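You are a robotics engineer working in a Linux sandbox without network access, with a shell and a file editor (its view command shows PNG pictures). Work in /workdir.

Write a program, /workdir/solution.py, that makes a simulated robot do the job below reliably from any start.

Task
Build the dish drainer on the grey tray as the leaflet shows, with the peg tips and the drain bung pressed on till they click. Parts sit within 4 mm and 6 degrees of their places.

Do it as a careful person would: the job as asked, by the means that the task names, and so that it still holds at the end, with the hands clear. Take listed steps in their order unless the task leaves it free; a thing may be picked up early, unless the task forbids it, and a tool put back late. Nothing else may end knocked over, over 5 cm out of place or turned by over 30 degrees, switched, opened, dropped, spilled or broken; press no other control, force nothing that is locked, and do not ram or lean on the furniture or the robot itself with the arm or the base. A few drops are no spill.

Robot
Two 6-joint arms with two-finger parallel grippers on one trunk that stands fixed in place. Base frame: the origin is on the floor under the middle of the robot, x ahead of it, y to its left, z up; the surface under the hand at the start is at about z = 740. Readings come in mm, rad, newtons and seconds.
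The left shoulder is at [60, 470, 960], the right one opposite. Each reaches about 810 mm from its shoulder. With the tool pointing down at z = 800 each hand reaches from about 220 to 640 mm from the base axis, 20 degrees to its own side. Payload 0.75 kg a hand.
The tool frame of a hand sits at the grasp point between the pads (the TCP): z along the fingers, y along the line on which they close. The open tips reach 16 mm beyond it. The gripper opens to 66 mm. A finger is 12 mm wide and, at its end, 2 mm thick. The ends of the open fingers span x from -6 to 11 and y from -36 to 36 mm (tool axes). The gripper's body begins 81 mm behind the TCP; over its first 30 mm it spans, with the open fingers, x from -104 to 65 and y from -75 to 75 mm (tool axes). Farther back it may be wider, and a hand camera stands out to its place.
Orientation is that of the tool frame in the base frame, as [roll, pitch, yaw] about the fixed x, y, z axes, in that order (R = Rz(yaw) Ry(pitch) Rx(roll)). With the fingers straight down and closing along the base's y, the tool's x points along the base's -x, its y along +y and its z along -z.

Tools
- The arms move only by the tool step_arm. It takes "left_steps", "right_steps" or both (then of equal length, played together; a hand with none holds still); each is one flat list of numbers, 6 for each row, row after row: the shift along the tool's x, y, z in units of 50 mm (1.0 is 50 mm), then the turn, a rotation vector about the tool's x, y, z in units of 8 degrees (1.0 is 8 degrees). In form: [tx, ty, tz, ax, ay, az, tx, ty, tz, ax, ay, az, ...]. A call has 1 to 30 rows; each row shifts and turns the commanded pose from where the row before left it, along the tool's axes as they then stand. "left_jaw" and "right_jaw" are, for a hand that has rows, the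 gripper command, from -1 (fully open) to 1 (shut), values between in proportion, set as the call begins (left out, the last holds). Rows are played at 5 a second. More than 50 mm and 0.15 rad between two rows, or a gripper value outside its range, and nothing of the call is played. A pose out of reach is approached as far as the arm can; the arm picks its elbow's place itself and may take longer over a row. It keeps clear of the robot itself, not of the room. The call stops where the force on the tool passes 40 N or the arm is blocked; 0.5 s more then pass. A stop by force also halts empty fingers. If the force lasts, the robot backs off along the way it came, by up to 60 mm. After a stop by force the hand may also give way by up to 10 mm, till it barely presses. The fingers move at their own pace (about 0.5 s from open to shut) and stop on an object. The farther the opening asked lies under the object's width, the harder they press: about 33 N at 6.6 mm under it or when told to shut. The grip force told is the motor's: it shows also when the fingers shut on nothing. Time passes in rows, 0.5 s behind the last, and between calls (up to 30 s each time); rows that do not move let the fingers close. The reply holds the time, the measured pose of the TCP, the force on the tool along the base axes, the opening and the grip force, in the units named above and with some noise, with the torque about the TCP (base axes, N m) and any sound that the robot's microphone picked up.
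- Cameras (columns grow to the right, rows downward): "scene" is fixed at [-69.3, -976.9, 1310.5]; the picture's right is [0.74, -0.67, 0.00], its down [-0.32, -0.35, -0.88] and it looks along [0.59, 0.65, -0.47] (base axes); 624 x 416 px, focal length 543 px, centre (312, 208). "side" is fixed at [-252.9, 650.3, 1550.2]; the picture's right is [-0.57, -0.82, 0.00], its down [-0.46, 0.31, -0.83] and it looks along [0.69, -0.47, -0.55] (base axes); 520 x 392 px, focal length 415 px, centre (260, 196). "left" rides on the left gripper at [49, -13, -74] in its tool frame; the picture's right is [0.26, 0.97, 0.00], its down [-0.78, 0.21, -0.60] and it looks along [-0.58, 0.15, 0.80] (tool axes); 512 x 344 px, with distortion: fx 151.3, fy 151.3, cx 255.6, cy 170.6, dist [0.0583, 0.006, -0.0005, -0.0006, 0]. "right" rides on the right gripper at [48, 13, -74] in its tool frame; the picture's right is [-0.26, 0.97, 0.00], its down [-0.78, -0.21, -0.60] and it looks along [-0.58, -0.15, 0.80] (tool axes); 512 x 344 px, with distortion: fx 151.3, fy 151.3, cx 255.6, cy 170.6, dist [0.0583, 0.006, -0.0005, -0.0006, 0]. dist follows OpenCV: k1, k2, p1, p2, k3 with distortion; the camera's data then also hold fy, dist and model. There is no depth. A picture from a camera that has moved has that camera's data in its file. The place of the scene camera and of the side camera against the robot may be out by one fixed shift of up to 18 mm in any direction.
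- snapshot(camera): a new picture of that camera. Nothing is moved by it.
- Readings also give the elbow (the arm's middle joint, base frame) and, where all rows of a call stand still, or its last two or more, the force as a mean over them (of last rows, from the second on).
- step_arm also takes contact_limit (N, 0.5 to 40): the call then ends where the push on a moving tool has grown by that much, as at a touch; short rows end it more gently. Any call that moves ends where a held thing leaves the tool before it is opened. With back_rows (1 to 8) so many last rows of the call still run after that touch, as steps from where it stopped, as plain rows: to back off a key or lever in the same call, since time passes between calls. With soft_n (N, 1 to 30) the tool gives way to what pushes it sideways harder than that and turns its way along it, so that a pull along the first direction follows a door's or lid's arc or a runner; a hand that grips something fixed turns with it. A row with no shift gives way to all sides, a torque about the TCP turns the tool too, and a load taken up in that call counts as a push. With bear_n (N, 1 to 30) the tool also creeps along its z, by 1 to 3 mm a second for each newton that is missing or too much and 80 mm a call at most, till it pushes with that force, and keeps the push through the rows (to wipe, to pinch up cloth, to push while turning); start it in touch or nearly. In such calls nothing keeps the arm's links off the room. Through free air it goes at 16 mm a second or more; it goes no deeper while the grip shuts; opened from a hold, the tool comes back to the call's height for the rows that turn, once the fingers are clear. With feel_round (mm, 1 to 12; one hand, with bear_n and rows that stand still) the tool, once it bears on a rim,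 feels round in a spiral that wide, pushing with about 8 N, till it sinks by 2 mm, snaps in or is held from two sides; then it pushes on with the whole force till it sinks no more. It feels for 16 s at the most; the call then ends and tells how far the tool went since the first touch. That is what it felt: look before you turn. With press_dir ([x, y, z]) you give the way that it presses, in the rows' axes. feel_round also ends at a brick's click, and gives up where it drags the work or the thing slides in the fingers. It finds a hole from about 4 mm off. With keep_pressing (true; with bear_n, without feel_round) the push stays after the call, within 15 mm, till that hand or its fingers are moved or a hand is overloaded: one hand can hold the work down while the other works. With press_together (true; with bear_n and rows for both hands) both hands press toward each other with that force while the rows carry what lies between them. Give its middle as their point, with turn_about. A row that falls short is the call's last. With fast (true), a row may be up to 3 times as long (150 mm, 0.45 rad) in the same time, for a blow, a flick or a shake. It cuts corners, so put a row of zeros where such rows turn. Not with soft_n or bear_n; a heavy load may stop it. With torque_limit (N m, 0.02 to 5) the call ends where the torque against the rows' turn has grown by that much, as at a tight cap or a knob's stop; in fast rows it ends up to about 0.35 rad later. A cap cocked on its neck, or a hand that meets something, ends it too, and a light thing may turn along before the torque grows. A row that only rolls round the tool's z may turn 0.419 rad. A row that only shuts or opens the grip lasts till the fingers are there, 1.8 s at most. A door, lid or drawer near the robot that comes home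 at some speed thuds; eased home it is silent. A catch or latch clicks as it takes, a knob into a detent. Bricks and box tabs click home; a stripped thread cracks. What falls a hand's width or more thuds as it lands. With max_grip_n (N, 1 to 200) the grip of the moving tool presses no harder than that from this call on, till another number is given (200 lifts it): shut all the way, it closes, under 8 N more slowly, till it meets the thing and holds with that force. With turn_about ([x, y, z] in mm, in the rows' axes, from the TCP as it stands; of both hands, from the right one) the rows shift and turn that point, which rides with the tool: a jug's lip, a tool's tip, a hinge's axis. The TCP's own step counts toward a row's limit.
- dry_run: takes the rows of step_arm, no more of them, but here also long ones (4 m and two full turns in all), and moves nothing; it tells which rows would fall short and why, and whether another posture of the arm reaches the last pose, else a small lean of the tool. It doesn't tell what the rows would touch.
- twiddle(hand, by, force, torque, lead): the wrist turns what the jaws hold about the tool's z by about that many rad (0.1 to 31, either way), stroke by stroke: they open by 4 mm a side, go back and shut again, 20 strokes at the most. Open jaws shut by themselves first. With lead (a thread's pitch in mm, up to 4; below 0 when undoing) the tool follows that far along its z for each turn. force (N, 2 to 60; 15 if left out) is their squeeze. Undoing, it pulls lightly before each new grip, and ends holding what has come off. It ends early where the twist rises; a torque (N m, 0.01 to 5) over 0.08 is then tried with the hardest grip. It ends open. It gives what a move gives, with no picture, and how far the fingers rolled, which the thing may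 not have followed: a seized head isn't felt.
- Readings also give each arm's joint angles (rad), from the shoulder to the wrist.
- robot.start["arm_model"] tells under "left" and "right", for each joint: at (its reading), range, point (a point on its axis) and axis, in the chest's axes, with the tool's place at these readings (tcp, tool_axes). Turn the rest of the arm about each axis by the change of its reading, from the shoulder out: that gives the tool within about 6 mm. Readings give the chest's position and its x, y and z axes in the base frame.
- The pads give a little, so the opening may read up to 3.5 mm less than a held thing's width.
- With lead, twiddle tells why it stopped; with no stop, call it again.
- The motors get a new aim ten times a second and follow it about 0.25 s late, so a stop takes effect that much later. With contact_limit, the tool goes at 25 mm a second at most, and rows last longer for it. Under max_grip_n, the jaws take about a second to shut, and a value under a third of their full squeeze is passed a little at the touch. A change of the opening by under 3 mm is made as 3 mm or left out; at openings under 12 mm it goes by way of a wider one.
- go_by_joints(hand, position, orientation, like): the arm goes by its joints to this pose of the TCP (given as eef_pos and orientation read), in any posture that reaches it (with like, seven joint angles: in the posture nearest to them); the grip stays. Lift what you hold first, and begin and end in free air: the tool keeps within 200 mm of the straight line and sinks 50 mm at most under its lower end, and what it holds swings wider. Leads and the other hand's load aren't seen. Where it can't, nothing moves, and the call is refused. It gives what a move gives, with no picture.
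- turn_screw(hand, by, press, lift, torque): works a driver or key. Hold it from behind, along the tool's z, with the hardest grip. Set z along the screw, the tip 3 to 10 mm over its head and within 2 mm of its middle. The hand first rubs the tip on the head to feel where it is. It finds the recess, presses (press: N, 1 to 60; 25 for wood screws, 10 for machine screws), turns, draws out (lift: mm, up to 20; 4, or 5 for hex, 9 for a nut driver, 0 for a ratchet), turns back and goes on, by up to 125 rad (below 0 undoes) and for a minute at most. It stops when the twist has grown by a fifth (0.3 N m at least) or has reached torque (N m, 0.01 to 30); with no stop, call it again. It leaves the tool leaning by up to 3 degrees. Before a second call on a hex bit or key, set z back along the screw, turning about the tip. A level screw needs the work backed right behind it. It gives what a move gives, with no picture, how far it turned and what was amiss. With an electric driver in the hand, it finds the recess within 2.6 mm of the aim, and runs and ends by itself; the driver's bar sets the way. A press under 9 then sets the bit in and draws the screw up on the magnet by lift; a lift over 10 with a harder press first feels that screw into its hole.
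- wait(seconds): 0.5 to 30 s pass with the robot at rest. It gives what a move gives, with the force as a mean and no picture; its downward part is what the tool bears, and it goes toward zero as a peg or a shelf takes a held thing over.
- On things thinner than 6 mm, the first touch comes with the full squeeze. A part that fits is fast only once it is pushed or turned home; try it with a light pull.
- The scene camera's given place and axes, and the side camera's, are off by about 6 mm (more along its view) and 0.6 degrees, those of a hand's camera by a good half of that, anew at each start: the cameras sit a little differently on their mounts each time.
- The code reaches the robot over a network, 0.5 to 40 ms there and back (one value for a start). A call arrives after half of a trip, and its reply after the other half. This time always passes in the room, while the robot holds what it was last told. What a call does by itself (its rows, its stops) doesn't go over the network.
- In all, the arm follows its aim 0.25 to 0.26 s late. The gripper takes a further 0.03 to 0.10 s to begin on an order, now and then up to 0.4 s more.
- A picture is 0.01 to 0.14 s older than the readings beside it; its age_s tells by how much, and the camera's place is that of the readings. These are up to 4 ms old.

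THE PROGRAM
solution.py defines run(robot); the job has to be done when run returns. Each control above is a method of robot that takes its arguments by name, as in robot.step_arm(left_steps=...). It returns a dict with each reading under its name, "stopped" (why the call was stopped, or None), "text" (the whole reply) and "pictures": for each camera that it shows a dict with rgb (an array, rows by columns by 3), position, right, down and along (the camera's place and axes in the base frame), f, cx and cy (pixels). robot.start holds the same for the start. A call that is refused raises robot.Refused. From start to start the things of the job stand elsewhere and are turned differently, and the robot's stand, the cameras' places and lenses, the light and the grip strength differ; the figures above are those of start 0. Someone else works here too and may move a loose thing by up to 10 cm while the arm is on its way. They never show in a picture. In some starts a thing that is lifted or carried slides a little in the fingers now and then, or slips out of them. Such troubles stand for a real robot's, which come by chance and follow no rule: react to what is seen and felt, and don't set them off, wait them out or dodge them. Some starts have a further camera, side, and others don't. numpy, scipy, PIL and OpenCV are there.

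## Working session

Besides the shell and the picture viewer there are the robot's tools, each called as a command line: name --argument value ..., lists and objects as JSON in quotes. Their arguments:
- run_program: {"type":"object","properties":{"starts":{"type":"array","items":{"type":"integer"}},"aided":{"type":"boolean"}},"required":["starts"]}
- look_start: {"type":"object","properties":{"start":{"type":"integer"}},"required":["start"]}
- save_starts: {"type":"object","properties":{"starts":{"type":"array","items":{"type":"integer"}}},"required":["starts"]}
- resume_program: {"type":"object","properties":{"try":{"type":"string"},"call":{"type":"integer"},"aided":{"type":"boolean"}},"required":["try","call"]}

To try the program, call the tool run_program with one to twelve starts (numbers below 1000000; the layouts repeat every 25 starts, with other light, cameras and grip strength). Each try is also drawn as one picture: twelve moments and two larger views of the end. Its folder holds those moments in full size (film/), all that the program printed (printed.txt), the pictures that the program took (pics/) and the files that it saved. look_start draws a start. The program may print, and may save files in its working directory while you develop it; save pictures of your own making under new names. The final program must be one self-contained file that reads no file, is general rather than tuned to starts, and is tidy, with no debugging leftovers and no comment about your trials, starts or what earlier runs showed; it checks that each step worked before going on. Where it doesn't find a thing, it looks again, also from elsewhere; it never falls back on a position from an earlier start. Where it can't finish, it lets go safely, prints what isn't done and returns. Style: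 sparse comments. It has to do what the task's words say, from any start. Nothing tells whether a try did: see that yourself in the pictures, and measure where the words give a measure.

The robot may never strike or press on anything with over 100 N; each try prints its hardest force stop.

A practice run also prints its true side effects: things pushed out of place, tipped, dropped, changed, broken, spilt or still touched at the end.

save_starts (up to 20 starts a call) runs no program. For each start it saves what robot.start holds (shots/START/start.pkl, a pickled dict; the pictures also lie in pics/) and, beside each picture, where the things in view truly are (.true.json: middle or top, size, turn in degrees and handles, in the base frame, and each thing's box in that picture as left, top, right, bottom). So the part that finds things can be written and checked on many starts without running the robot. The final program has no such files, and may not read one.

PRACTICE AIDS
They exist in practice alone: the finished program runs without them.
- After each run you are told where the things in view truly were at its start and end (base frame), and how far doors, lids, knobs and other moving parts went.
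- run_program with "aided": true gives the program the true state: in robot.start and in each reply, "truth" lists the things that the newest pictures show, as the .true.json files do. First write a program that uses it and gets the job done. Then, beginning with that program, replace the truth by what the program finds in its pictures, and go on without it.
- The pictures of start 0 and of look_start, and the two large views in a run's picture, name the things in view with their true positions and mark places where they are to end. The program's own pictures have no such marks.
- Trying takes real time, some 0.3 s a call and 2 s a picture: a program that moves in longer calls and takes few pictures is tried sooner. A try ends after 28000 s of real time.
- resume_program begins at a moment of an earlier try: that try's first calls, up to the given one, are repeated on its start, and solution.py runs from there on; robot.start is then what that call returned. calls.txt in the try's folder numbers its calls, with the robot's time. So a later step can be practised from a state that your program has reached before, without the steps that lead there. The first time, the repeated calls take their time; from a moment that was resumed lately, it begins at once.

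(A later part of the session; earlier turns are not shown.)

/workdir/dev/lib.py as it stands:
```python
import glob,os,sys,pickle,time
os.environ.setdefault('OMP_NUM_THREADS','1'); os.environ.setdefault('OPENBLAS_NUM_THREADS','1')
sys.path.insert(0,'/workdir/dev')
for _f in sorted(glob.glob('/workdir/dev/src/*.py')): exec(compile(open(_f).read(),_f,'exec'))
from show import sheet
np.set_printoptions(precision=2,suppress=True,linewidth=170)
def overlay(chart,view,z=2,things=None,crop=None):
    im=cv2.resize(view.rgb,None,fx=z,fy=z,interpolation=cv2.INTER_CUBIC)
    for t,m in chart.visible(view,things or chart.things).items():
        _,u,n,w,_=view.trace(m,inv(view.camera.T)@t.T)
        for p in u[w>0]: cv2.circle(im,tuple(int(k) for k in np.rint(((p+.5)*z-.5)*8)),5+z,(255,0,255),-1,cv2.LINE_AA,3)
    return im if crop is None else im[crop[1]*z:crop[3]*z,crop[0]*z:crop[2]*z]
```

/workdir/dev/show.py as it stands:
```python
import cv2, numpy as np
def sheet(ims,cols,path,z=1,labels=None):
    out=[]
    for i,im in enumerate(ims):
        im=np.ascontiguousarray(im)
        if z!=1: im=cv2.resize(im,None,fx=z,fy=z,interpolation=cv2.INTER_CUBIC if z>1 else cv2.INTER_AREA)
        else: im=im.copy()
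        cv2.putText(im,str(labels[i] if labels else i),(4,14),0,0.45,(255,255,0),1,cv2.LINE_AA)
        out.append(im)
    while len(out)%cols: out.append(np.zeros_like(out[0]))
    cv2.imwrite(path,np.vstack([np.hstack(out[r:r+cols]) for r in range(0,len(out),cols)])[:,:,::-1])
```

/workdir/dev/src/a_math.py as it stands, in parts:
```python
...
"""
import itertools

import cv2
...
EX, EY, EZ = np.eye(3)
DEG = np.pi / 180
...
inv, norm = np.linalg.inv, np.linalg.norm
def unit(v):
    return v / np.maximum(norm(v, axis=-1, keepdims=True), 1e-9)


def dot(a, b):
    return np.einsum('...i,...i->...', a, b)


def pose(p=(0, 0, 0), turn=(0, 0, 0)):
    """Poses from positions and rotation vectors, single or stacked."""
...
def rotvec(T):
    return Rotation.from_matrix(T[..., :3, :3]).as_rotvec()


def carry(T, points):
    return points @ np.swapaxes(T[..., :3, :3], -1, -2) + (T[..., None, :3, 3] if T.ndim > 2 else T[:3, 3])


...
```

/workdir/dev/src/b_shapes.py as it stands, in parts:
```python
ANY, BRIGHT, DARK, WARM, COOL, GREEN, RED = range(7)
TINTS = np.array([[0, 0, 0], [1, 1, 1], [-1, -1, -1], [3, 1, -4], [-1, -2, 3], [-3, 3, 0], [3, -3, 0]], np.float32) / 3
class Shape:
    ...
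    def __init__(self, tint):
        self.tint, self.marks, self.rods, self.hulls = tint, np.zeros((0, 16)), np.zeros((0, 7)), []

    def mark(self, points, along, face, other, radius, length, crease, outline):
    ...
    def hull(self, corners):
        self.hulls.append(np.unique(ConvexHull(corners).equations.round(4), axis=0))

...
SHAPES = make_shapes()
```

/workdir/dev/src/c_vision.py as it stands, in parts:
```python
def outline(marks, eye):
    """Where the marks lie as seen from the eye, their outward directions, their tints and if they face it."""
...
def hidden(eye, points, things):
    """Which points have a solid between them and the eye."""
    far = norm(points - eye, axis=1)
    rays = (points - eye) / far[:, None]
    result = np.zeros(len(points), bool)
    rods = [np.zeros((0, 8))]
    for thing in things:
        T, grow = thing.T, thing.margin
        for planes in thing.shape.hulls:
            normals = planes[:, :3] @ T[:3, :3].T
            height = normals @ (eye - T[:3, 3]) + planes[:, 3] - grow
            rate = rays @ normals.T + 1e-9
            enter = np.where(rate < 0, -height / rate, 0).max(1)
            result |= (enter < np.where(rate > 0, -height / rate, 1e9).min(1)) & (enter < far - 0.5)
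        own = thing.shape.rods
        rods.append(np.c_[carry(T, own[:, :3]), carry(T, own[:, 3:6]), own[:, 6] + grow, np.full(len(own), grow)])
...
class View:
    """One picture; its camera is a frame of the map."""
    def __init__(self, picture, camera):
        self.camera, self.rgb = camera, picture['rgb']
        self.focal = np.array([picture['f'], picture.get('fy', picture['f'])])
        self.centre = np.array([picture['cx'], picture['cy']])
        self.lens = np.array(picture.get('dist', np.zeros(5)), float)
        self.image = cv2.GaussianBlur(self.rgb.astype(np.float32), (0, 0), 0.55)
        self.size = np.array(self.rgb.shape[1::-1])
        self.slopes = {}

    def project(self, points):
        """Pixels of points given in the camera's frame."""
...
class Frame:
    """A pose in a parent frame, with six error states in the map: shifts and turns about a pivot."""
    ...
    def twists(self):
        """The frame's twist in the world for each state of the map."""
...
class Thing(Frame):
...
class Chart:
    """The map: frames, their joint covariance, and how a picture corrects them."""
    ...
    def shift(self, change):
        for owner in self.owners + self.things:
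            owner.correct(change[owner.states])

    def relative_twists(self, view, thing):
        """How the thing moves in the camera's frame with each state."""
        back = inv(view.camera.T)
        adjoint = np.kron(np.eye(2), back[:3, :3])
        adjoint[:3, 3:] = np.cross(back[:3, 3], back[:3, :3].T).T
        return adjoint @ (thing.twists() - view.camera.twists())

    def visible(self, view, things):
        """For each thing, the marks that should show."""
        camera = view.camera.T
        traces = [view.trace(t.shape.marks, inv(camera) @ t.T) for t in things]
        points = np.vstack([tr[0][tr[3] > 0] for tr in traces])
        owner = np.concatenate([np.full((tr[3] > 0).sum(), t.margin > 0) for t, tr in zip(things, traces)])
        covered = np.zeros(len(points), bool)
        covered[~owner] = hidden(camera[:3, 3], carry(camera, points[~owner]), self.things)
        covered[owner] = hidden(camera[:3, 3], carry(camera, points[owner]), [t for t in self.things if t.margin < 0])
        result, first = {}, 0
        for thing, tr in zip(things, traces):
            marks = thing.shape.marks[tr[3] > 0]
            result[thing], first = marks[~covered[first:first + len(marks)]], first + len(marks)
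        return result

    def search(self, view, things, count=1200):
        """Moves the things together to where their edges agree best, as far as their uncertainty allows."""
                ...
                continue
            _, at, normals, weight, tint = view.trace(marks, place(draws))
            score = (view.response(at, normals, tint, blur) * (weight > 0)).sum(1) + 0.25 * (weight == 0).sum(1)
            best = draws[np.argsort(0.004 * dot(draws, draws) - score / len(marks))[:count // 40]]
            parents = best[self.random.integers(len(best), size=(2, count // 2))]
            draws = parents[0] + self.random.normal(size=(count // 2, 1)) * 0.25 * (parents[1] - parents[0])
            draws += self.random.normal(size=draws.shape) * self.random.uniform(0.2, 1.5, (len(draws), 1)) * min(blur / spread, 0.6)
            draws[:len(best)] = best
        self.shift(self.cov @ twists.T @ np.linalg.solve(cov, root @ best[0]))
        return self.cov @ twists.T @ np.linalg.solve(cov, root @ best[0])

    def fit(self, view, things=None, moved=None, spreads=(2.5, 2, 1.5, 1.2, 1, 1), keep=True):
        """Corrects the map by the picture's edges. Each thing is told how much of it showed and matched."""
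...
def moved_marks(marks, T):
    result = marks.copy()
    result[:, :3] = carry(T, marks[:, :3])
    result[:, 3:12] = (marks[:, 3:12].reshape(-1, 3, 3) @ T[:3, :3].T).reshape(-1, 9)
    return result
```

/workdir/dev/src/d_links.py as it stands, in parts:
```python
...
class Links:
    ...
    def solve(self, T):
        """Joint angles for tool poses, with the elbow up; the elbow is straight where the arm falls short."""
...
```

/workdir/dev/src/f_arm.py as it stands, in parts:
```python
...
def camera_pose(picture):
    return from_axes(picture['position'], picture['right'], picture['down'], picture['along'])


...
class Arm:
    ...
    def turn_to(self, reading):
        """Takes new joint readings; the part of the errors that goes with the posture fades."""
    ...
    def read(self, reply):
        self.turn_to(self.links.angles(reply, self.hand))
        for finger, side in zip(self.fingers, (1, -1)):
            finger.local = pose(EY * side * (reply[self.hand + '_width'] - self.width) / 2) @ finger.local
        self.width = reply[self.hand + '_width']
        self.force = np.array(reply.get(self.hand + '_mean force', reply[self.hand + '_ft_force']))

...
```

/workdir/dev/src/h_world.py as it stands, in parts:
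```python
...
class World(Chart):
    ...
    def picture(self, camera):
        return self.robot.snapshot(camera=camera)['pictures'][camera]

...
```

View /workdir/dev/v/a.png

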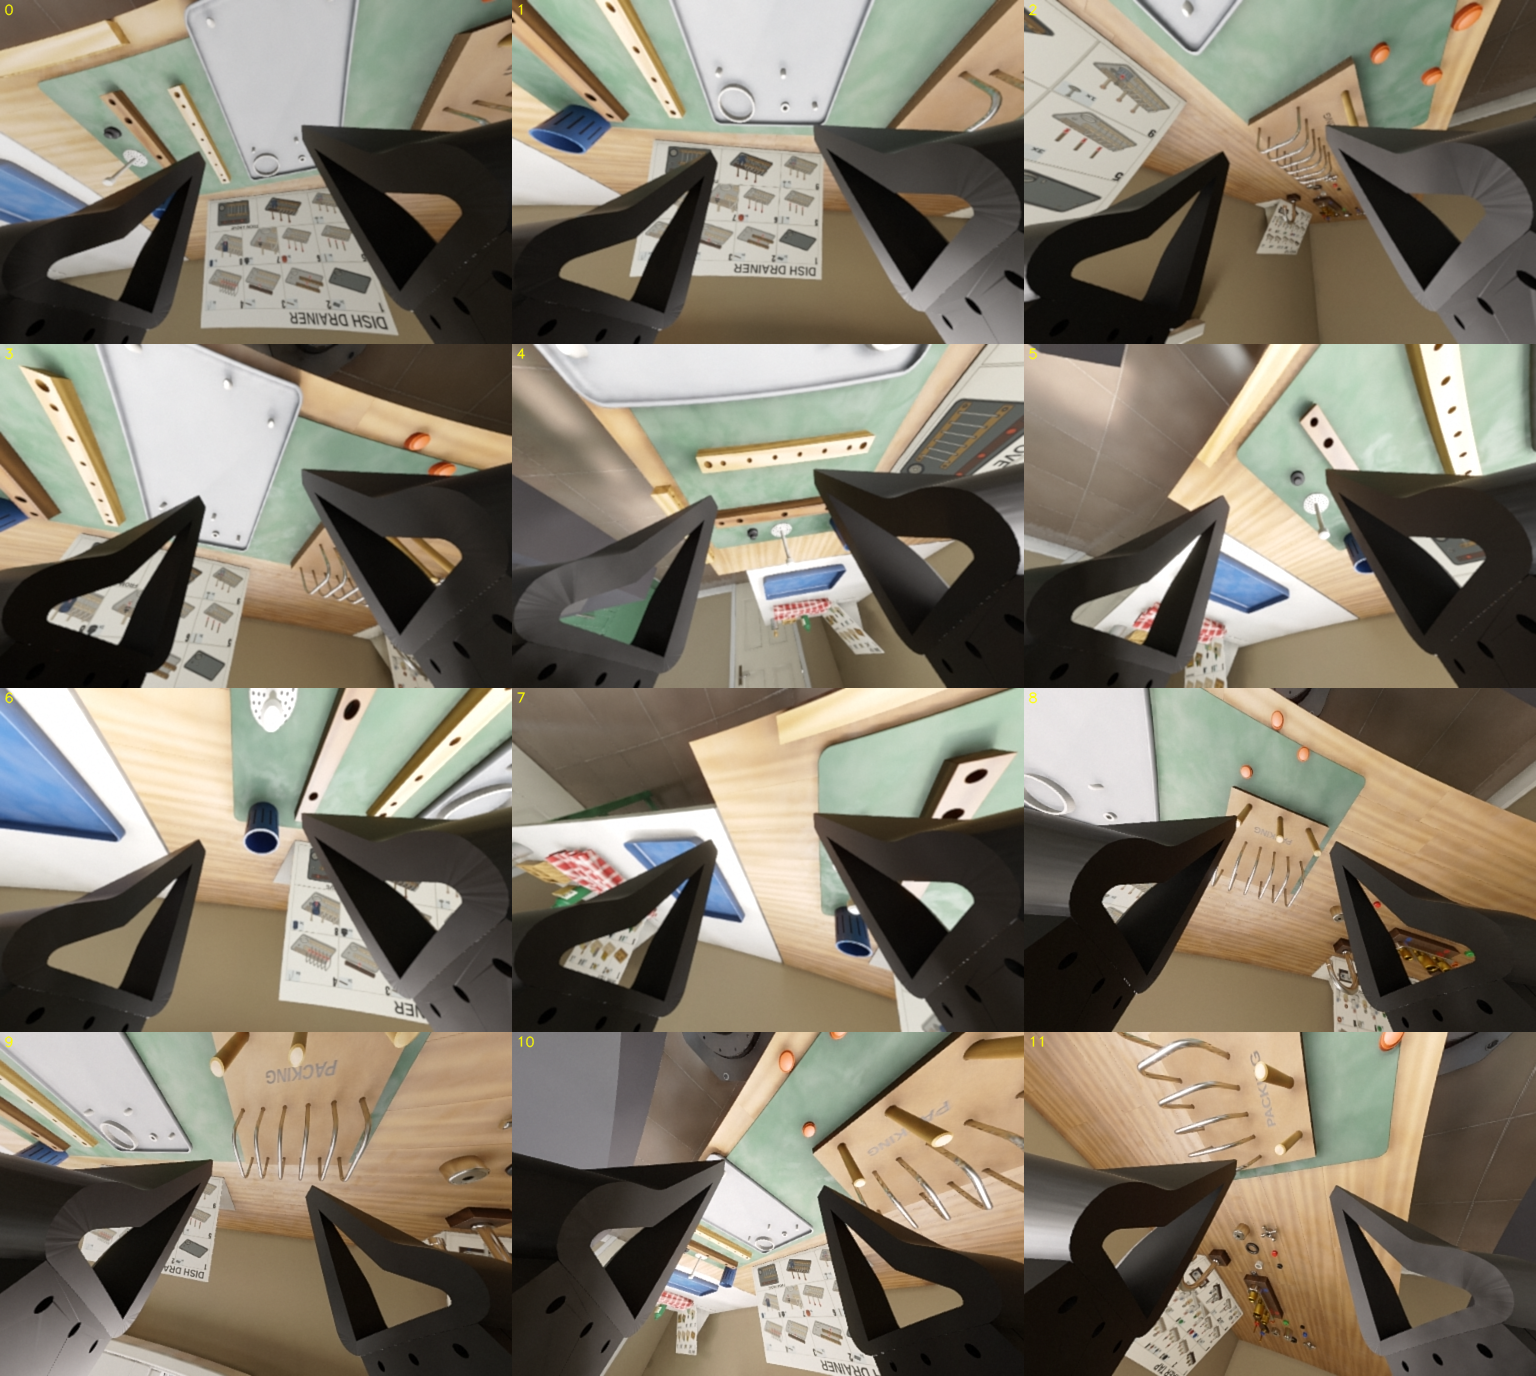

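```bash
cd /workdir; python - <<'EOF'
p='dev/src/c_vision.py'; s=open(p).read()
s=s.replace('''        self.slopes = {}

''','''        self.slopes, self.blockers = {}, None

    def frozen(self, fingers):
        """The same picture, with the camera and the fingers fixed where they are now."""
        result = copy.copy(self)
        result.camera = SimpleNamespace(T=self.camera.T, twists=lambda: 0)
        result.blockers = [SimpleNamespace(T=f.T, shape=f.shape, margin=f.margin) for f in fingers]
        result.clear = np.zeros(self.rgb.shape[:2], np.uint8)
        result.clear[3:-3, 3:-3] = 1
        for finger in fingers:
            for corners in finger.shape.corners:
                points = carry(inv(self.camera.T) @ finger.T, (corners[:, None] + corners).reshape(-1, 3) / 2)
                outline_pixels = cv2.convexHull(self.project(points[points[:, 2] > 5]).clip(-999, 999).astype(np.int32))
                cv2.fillConvexPoly(result.clear, outline_pixels, 0)
        result.clear = cv2.erode(result.clear, np.ones((7, 7), np.uint8))
        return result

''')
s=s.replace('''        covered[~owner] = hidden(camera[:3, 3], carry(camera, points[~owner]), self.things)
        covered[owner] = hidden(camera[:3, 3], carry(camera, points[owner]), [t for t in self.things if t.margin < 0])
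''','''        solid = [t for t in self.things if t.margin < 0]
        covered[~owner] = hidden(camera[:3, 3], carry(camera, points[~owner]), solid + view.blockers if view.blockers else self.things)
        covered[owner] = hidden(camera[:3, 3], carry(camera, points[owner]), solid)
''')
s=s.replace('''    for thing in things:
        T, grow = thing.T, thing.margin''','''    if not len(points):
        return result
    for thing in things:
        T, grow = thing.T, thing.margin''')
open(p,'w').write(s)
p='dev/src/a_math.py'; s=open(p).read()
s=s.replace('import itertools\n','import copy\nimport itertools\nfrom types import SimpleNamespace\n')
open(p,'w').write(s)
p='dev/src/b_shapes.py'; s=open(p).read()
s=s.replace('''        self.tint, self.marks, self.rods, self.hulls = tint, np.zeros((0, 16)), np.zeros((0, 7)), []
''','''        self.tint, self.marks, self.rods = tint, np.zeros((0, 16)), np.zeros((0, 7))
        self.hulls, self.corners = [], []
''')
s=s.replace('''        self.hulls.append(np.unique(''','''        self.corners.append(np.array(corners, float))
        self.hulls.append(np.unique(''')
open(p,'w').write(s)
EOF
cat > dev/src/e_find.py <<'EOF'
def lying(kind, turn):
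    """The pose in which a thing, turned so, touches a surface at height 0."""
    T = pose(turn=turn)
    marks = moved_marks(SHAPES[kind].marks, T)
    lowest = (marks[:, 2] - marks[:, 12] * np.sqrt(1 - np.minimum(marks[:, 5] ** 2, 1))).min()
    middle = (marks[:, :3].min(0) + marks[:, :3].max(0)) / 2
    return pose((-middle[0], -middle[1], -lowest)) @ T


FULL = 2 * np.pi
RESTS = {kind: [(lying(kind, EX * tilt * DEG), span) for tilt, span in ways] for kind, ways in {
    'tray': [(0, FULL)], 'hoop rail': [(0, np.pi), (90, FULL)], 'peg rail': [(0, np.pi), (90, FULL)],
    'hoop': [(90, FULL)], 'peg': [(90, np.pi)], 'tip': [(0, 0), (180, 0), (90, FULL)], 'bung': [(0, 0), (105, FULL)],
    'cup': [(0, 0), (90, FULL)], 'strainer': [(0, 0), (100.5, FULL)]}.items()}
RESTS['bench'] = [(pose(), 30 * DEG)]
CHROMA = (np.eye(3) - 1 / 3) * np.sqrt(2) + 1 / (3 * np.sqrt(3))


def from_above(kind, rest, count):
    """Some of the edges that a thing at rest shows from above: points, outward bearings and tints."""
    marks, eye = SHAPES[kind].marks, np.array([1.0, 2, 1e4])
    points, along, tint, facing = outline(moved_marks(marks, rest), eye)
    shown = facing & (np.abs(along[:, 2]) < 0.5) & ~hidden(eye, points, [SimpleNamespace(T=rest, shape=SHAPES[kind], margin=-0.3)])
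    share = np.cumsum(shown * np.sqrt(marks[:, 13]))
    pick = np.searchsorted(share, (np.arange(count) + 0.5) / count * share[-1])
    return points[pick], np.arctan2(-along[pick, 0], along[pick, 1]), tint[pick]


class Mosaic:
    """The edges of some frozen views, laid on level planes, in which things are sought."""

    def __init__(self, views, low, high, cell=2.5):
        self.views, self.low, self.cell, self.layers = views, np.array(low, float), cell, {}
        self.grid = np.moveaxis(np.mgrid[low[0]:high[0]:cell, low[1]:high[1]:cell], 0, -1).astype(np.float32)

    def layer(self, z):
        """At each cell: the edges' mean doubled direction, their mean change of colour, and if it was seen."""
        if z not in self.layers:
            points = np.dstack([self.grid, np.full(self.grid.shape[:2], z, np.float32)])
            total, weights = np.zeros(points.shape[:2] + (8,), np.float32), np.zeros(points.shape[:2], np.float32)
            for view in self.views:
                seen = carry(inv(view.camera.T).astype(np.float32), points)
                pixels = view.project(seen).astype(np.float32)
                weight = cv2.remap(view.clear, pixels, None, cv2.INTER_NEAREST) * (seen[..., 2] > 20)
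                if not weight.any():
                    continue
                weight = weight / (dot(seen, seen) / (view.focal[0] * (view.camera.T[2, 3] - z)) + 1) ** 3
                flat = cv2.remap(np.log(view.image + 40) @ CHROMA.astype(np.float32), pixels, None, cv2.INTER_LINEAR)
                flat = cv2.GaussianBlur(flat, (0, 0), 0.6)
                gx, gy = (cv2.Sobel(flat, cv2.CV_32F, i, 1 - i, scale=1 / 8) for i in (0, 1))
                scale = 1 / np.sqrt(dot(gx, gx) + dot(gy, gy) + 0.03 ** 2)[..., None]
                gx, gy = gx * scale, gy * scale
                total += np.dstack([dot(gx, gx) - dot(gy, gy), 2 * dot(gx, gy), gx, gy]) * weight[..., None]
                weights += weight
            self.layers[z] = total / (weights[..., None] + 1e-9), weights > 0
        return self.layers[z]

    def response(self, z, bearing, tint):
        fields, seen = self.layer(z)
        strength = np.maximum(fields[..., :2] @ np.float32([np.cos(2 * bearing), np.sin(2 * bearing)]), 0)
        colour = unit(TINTS[tint] @ CHROMA)
        agrees = 0.55 - 1.5 * fields[..., 2:] @ np.float32(np.r_[colour * np.cos(bearing), colour * np.sin(bearing)])
        return np.where(seen, strength * (0.8 if tint == ANY else np.clip(agrees, 0.1, 1)), np.float32(0.12))

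    def seek(self, kind, rest, span, floor, count, allowed=None):
        """The likeliest poses of a thing that lies so on a surface at that height, with their scores."""
        points, bearings, tints = from_above(kind, rest, 120 if kind in ('tray', 'bench') else 56)
        radius = norm(points[:, :2], axis=1).max()
        pad, (rows, columns) = int(radius / self.cell) + 2, self.grid.shape[:2]
        heights = np.round((points[:, 2] + floor) / 4) * 4
        best, best_yaw, maps = np.zeros((rows, columns), np.float32), np.zeros((rows, columns), np.float32), {}
        for yaw in np.linspace(-span / 2, span / 2, int(span * radius / self.cell / 1.3) + 1, endpoint=False):
            cells = np.round(carry(pose(turn=EZ * yaw), points)[:, :2] / self.cell).astype(int) + pad
            total = np.zeros((rows, columns), np.float32)
            for (i, j), z, sector, tint in zip(cells, heights, np.round((bearings + yaw) / FULL * 24) % 24, tints):
                if (z, sector, tint) not in maps:
                    maps[z, sector, tint] = np.pad(self.response(z, sector * FULL / 24, tint), pad, constant_values=0.12)
                total += maps[z, sector, tint][i:i + rows, j:j + columns]
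            best_yaw[total > best] = yaw
            np.maximum(best, total, out=best)
        best *= (1 if allowed is None else allowed(self.grid)) / np.float32(len(points))
        found = []
        for _ in range(count):
            i, j = np.unravel_index(best.argmax(), best.shape)
            found.append((best[i, j], pose((*self.grid[i, j], floor), EZ * best_yaw[i, j]) @ rest))
            reach = int(max(12, radius / 8) / self.cell)
            best[max(i - reach, 0):i + reach + 1, max(j - reach, 0):j + reach + 1] = 0
        return found
EOF
cat > dev/replay.py <<'EOF'
import sys; sys.path.insert(0,'/workdir/dev')
from lib import *
import json
STARTS=[0,1,7,10,12,13,16,17,18,19,21,24]
def load(st):
    s,log=pickle.load(open(f'/workdir/runs/006_start{st}/log.pkl','rb'))
    class R:
        start=s; pic=None
        def snapshot(self,camera): return s if self.pic is None else {'pictures':{camera:self.pic}}
    r=R(); w=World(r); views=[]
    for l in log:
        if l[0]=='pic':
            arm=getattr(w,l[1]); arm.read(l[3]); r.pic=l[2]; v=arm.snapshot(); v.arm,v.reading=arm,arm.reading; views.append(v)
    truth=[]
    for tr in [s['truth']]+[l[4] for l in log if l[0]=='pic' and l[4]]:
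        for t in tr:
            if not any(t['name']==u['name'] and norm(np.subtract(t['centre'],u['centre']))<3 for u in truth): truth.append(t)
    return w,views,truth
EOF
cat > dev/f1.py <<'EOF'
from replay import *
for st in STARTS:
    w,views,truth=load(st); tr=[t for t in truth if t['name']=='drainer tray'][0]; t0=time.time(); out=[]
    if st==0: print(sorted(set(t['name'] for t in truth)))
    for v in views[:2]+views[3:4]:
        v.arm.turn_to(v.reading); m=Mosaic([v.frozen(v.arm.fingers)],(150,-650),(800,250),5)
        f=m.seek('tray',*RESTS['tray'][0],750,2)
        out+=[f'{f[0][0]:.2f}/{f[1][0]:.2f}',(f[0][1][:2,3]-tr['centre'][:2]).round(0),round((rotvec(f[0][1])[2]/DEG-tr['yaw']+180)%360-180)]
    print(st,*out,round(time.time()-t0,1))
EOF
python dev/f1.py
```

```text
['cutlery cup', 'drainer tray', 'glass peg', 'hoop rail', 'lift out strainer', 'peg rail', 'peg tip', 'plate hoop']
0 0.41/0.33 [-20.  -5.] -5 0.34/0.32 [15.  5.] -7 0.37/0.33 [-25. -15.] -5 2.1
1 0.43/0.32 [-11.  12.] 0 0.37/0.32 [-6.  2.] 0 0.34/0.33 [-16.  12.] 0 3.2
7 0.37/0.31 [  0. -25.] 5 0.31/0.31 [ 55. -70.] 7 0.33/0.32 [  5. -10.] 3 1.6
10 0.36/0.28 [-37.  16.] -7 0.27/0.27 [-32.  16.] 173 0.31/0.30 [-27.  31.] -7 1.8
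12 0.42/0.34 [  8. -18.] 5 0.29/0.28 [ 18. -13.] 5 0.34/0.29 [18. -3.] -1 2.4
13 0.36/0.33 [   5. -266.] 179 0.30/0.29 [-10.  -1.] -1 0.34/0.28 [-15.  -1.] -1 2.2
16 0.44/0.35 [ -7. -15.] -4 0.32/0.29 [13.  5.] -8 0.43/0.28 [-12. -15.] -2 1.6
17 0.41/0.33 [ 11. -37.] 0 0.33/0.33 [ 11. -22.] 2 0.35/0.31 [  1. -22.] 2 1.7
18 0.38/0.34 [-7.  0.] 0 0.37/0.28 [-7.  0.] -2 0.41/0.33 [ -7. -10.] -4 1.7
19 0.36/0.35 [25. -4.] 3 0.34/0.33 [  95. -364.] -86 0.39/0.35 [10.  6.] 3 1.7
21 0.44/0.35 [-4. -7.] 4 0.32/0.32 [ -4. -12.] 4 0.43/0.36 [ 6. -7.] 4 1.8
24 0.44/0.36 [ -3. -10.] -1 0.33/0.32 [2. 0.] 177 0.49/0.31 [-3. -5.] -1 1.6
```

```bash
cd /workdir; cat > dev/f2.py <<'EOF'
from replay import *
def bench_truth(things):
    hp=[t for t in things if t['name']=='plate hoop']
    return np.mean([t['centre'] for t in hp],0)[:2],hp[0]['yaw']+90,len(hp)
for st in range(25):
    s=pickle.load(open(f'shots/{st}/start.pkl','rb')); c,yaw,n=bench_truth(json.load(open(f'shots/{st}/pics/000_scene.true.json'))['things']); out=[]; t0=time.time()
    for cam in ('scene','side'):
        ch=Chart(); v=View(s['pictures'][cam],Frame(ch,None,camera_pose(s['pictures'][cam]),[1]*6)).frozen([])
        f=Mosaic([v],(100,-950),(850,550),5).seek('bench',*RESTS['bench'][0],750,2)
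        out+=[f'{f[0][0]:.2f}/{f[1][0]:.2f}',(f[0][1][:2,3]-c).round(0),round(rotvec(f[0][1])[2]/DEG-yaw,1)]
    print(st,n,*out,round(time.time()-t0,1))
EOF
python dev/f2.py
```

```text
0 6 0.60/0.46 [-6. 15.] 0.0 0.64/0.50 [-6.  0.] 0.9 0.6
1 6 0.48/0.42 [ -5. -40.] 0.8 0.63/0.41 [-5. -5.] 0.8 0.9
2 6 0.47/0.37 [-2.  3.] 0.1 0.55/0.45 [-2. -2.] 0.1 0.9
3 6 0.64/0.44 [-11.   0.] 0.0 0.84/0.54 [-6. -5.] 0.5 0.9
4 6 0.48/0.35 [ 7. 17.] 0.0 0.61/0.48 [-3.  7.] 0.0 0.6
5 6 0.64/0.49 [19.  5.] 0.0 0.68/0.46 [-6. -5.] 0.0 0.5
6 6 0.58/0.43 [5. 2.] 1.3 0.80/0.51 [ 0. -3.] 0.4 0.5
7 6 0.46/0.34 [ 4. -5.] 0.0 0.57/0.49 [-1. -5.] 0.5 0.6
8 6 0.61/0.47 [-11.  -5.] 0.0 0.59/0.48 [-21.   0.] 0.9 0.6
9 6 0.57/0.42 [26.  0.] 0.4 0.70/0.49 [ 16. -10.] -0.1 0.6
10 6 0.68/0.57 [-2.  6.] 0.5 0.83/0.53 [-2. 11.] -0.5 0.5
11 6 0.53/0.43 [  3. -18.] 0.3 0.57/0.45 [-2.  2.] 0.8 0.6
12 6 0.52/0.44 [  7. -23.] 0.0 0.74/0.48 [ -8. -13.] 0.0 0.7
13 6 0.54/0.39 [-16.  10.] 0.9 0.76/0.49 [-11.   5.] 0.5 0.6
14 6 0.45/0.35 [ 4. -2.] -0.5 0.66/0.54 [ 8. -7.] -0.5 0.6
15 6 0.53/0.38 [11.  0.] 0.0 0.63/0.46 [1. 0.] 0.0 0.9
16 6 0.55/0.46 [2. 4.] 0.5 0.72/0.55 [-3. -6.] 0.1 1.0
17 6 0.55/0.45 [  5. -10.] 0.5 0.66/0.49 [ 5. -5.] 0.1 1.0
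18 6 0.64/0.43 [ 4. 15.] 0.0 0.58/0.46 [14. 10.] 0.0 0.8
19 6 0.43/0.37 [-6. 15.] 0.9 0.64/0.49 [ 4. 10.] 0.0 0.6
20 6 0.44/0.34 [-16.  -5.] -0.9 0.54/0.42 [-11. -10.] 0.0 0.6
21 6 0.64/0.45 [ 2. -1.] 1.5 0.82/0.55 [12. -1.] 0.5 0.6
22 6 0.52/0.38 [-6. 10.] 0.5 0.62/0.49 [ -6. -15.] -0.5 0.6
23 6 0.42/0.33 [14.  5.] 0.5 0.66/0.49 [ 4. -5.] -0.5 0.6
24 6 0.47/0.34 [6. 1.] 1.4 0.61/0.48 [ 6. -9.] 0.0 0.8
```

```bash
cd /workdir; python - <<'EOF'
p='dev/src/c_vision.py'; s=open(p).read()
s=s.replace('''        self.shift(self.cov @ twists.T @ np.linalg.solve(cov, root @ best[0]))
        return self.cov @ twists.T @ np.linalg.solve(cov, root @ best[0])
''','''        moved = self.cov @ twists.T @ np.linalg.solve(cov, root @ best[0])
        self.shift(moved)
        return moved
''')
s=s.replace('''    def relative_twists(''','''    def save(self):
        return self.cov.copy(), [(owner, dict(vars(owner))) for owner in self.owners + self.things]

    def restore(self, saved):
        self.cov = saved[0].copy()
        for owner, values in saved[1]:
            vars(owner).update(values)

    def register(self, view, things, good=0.6, least=0.45, tries=3):
        """Fits things whose common place in the picture is unsure; keeps the best of some tries, if any will do."""
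        before = best = self.save()
        for attempt in range(tries + 1):
            self.restore(before)
            self.fit(view, things, self.search(view, things, 700 * attempt) if attempt else None, (4, 3, 2, 1.5, 1.2, 1, 1))
            if mean_match(things) > least:
                best, least = self.save(), mean_match(things)
            if least > good:
                break
        self.restore(best)
        return best is not before

    def relative_twists(''')
s+='''

def mean_match(things):
    return sum(t.match * t.shown for t in things) / (sum(t.shown for t in things) + 3)
'''
open(p,'w').write(s)
EOF
cat > dev/f3.py <<'EOF'
from replay import *
def bench_truth(things):
    hp=[t for t in things if t['name']=='plate hoop']
    return np.mean([t['centre'] for t in hp],0)[:2],hp[0]['yaw']+90,len(hp)
def calib(st):
    w,views,truth=load(st); t0=time.time(); pic=w.robot.start['pictures']['scene']
    v=View(pic,SimpleNamespace(T=camera_pose(pic))).frozen([])
    T=Mosaic([v],(100,-950),(850,550),5).seek('bench',*RESTS['bench'][0],750,1)[0][1]
    w.bench=Thing(w,'bench',None,T,[15,15,1.5,.001,.001,.015]); out=[]
    for arm in w.arms:
        v=[v for v in views if v.arm is arm][0]; arm.turn_to(v.reading); ok=w.register(v,arm.fingers,.75); out.append(f'F{mean_match(arm.fingers):.2f}')
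    for v in views:
        v.arm.turn_to(v.reading); w.fit(v,v.arm.fingers); ok=w.register(v,[w.bench]); out.append(f'{w.bench.match:.2f}' if ok else ' -- ')
    c,yaw,_=bench_truth(truth)
    print(st,*out,w.bench.T[:3,3]-[*c,750],round(rotvec(w.bench.T)[2]/DEG-yaw,1),round(time.time()-t0,1))
    return w,views,truth
if __name__=='__main__':
  for st in STARTS: calib(st)
EOF
python dev/f3.py
```

```text
0 F0.82 F0.82 0.87 0.92 0.69 0.83 0.76 0.79 0.77 0.76 0.86 0.58 0.75 0.71 0.82 [2.81 4.81 2.01] 0.6 7.3
1 F0.84 F0.81 0.72 0.67 0.74 0.73 0.59 0.77 0.81 0.75 0.85 0.66 0.67 0.82 0.89 [ 0.7  -1.24  2.29] 0.4 3.3
7 F0.78 F0.78 0.86 0.79 0.62 0.84 0.58 0.68 0.71 0.73 0.89 0.71 0.83 0.69 0.85 [4.46 5.16 2.55] 0.2 3.8
10 F0.77 F0.81 0.91 0.85 0.61 0.77  --  0.77 0.75 0.76 0.74 0.57 0.71 0.73 0.73 [-0.94  4.9  -0.45] 1.0 6.1
12 F0.70 F0.77 0.78 0.74  --  0.78 0.72 0.86 0.73 0.80 0.74 0.69 0.73 0.70 0.81 [-2.57  3.66  3.14] 0.2 5.8
13 F0.79 F0.80 0.77 0.78 0.72 0.61 0.67 0.84 0.70 0.80 0.80 0.73 0.73 0.81 0.86 [-5.08  4.    2.85] 0.9 4.3
16 F0.50 F0.83 0.87 0.75  --  0.83 0.75 0.78 0.73 0.76 0.72 0.53 0.60 0.53 0.83 [3.97 3.57 2.33] 0.6 10.2
17 F0.73 F0.75 0.86 0.77 0.62 0.81 0.80 0.84 0.78 0.80 0.74 0.58 0.73 0.71 0.84 [5.98 3.55 2.16] 0.4 5.7
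18 F0.82 F0.72 0.85 0.82 0.61 0.79 0.73 0.77 0.73 0.80 0.82 0.56 0.76 0.71 0.84 [4.6  1.5  2.25] 0.3 4.8
19 F0.76 F0.78 0.76 0.87 0.73 0.58 0.73 0.79 0.85 0.70 0.70 0.70 0.74 0.70 0.72 [ 5.95 -2.17  2.39] -0.3 4.1
21 F0.79 F0.82 0.90 0.87 0.72 0.84 0.80 0.81 0.79 0.72 0.82 0.63 0.79 0.82 0.87 [0.87 3.82 1.69] 0.9 1.6
24 F0.79 F0.81 0.82 0.89 0.64 0.83 0.80 0.82 0.76 0.79 0.82 0.70 0.67 0.55 0.68 [ 5.85 -2.77  2.1 ] -0.3 3.8
```

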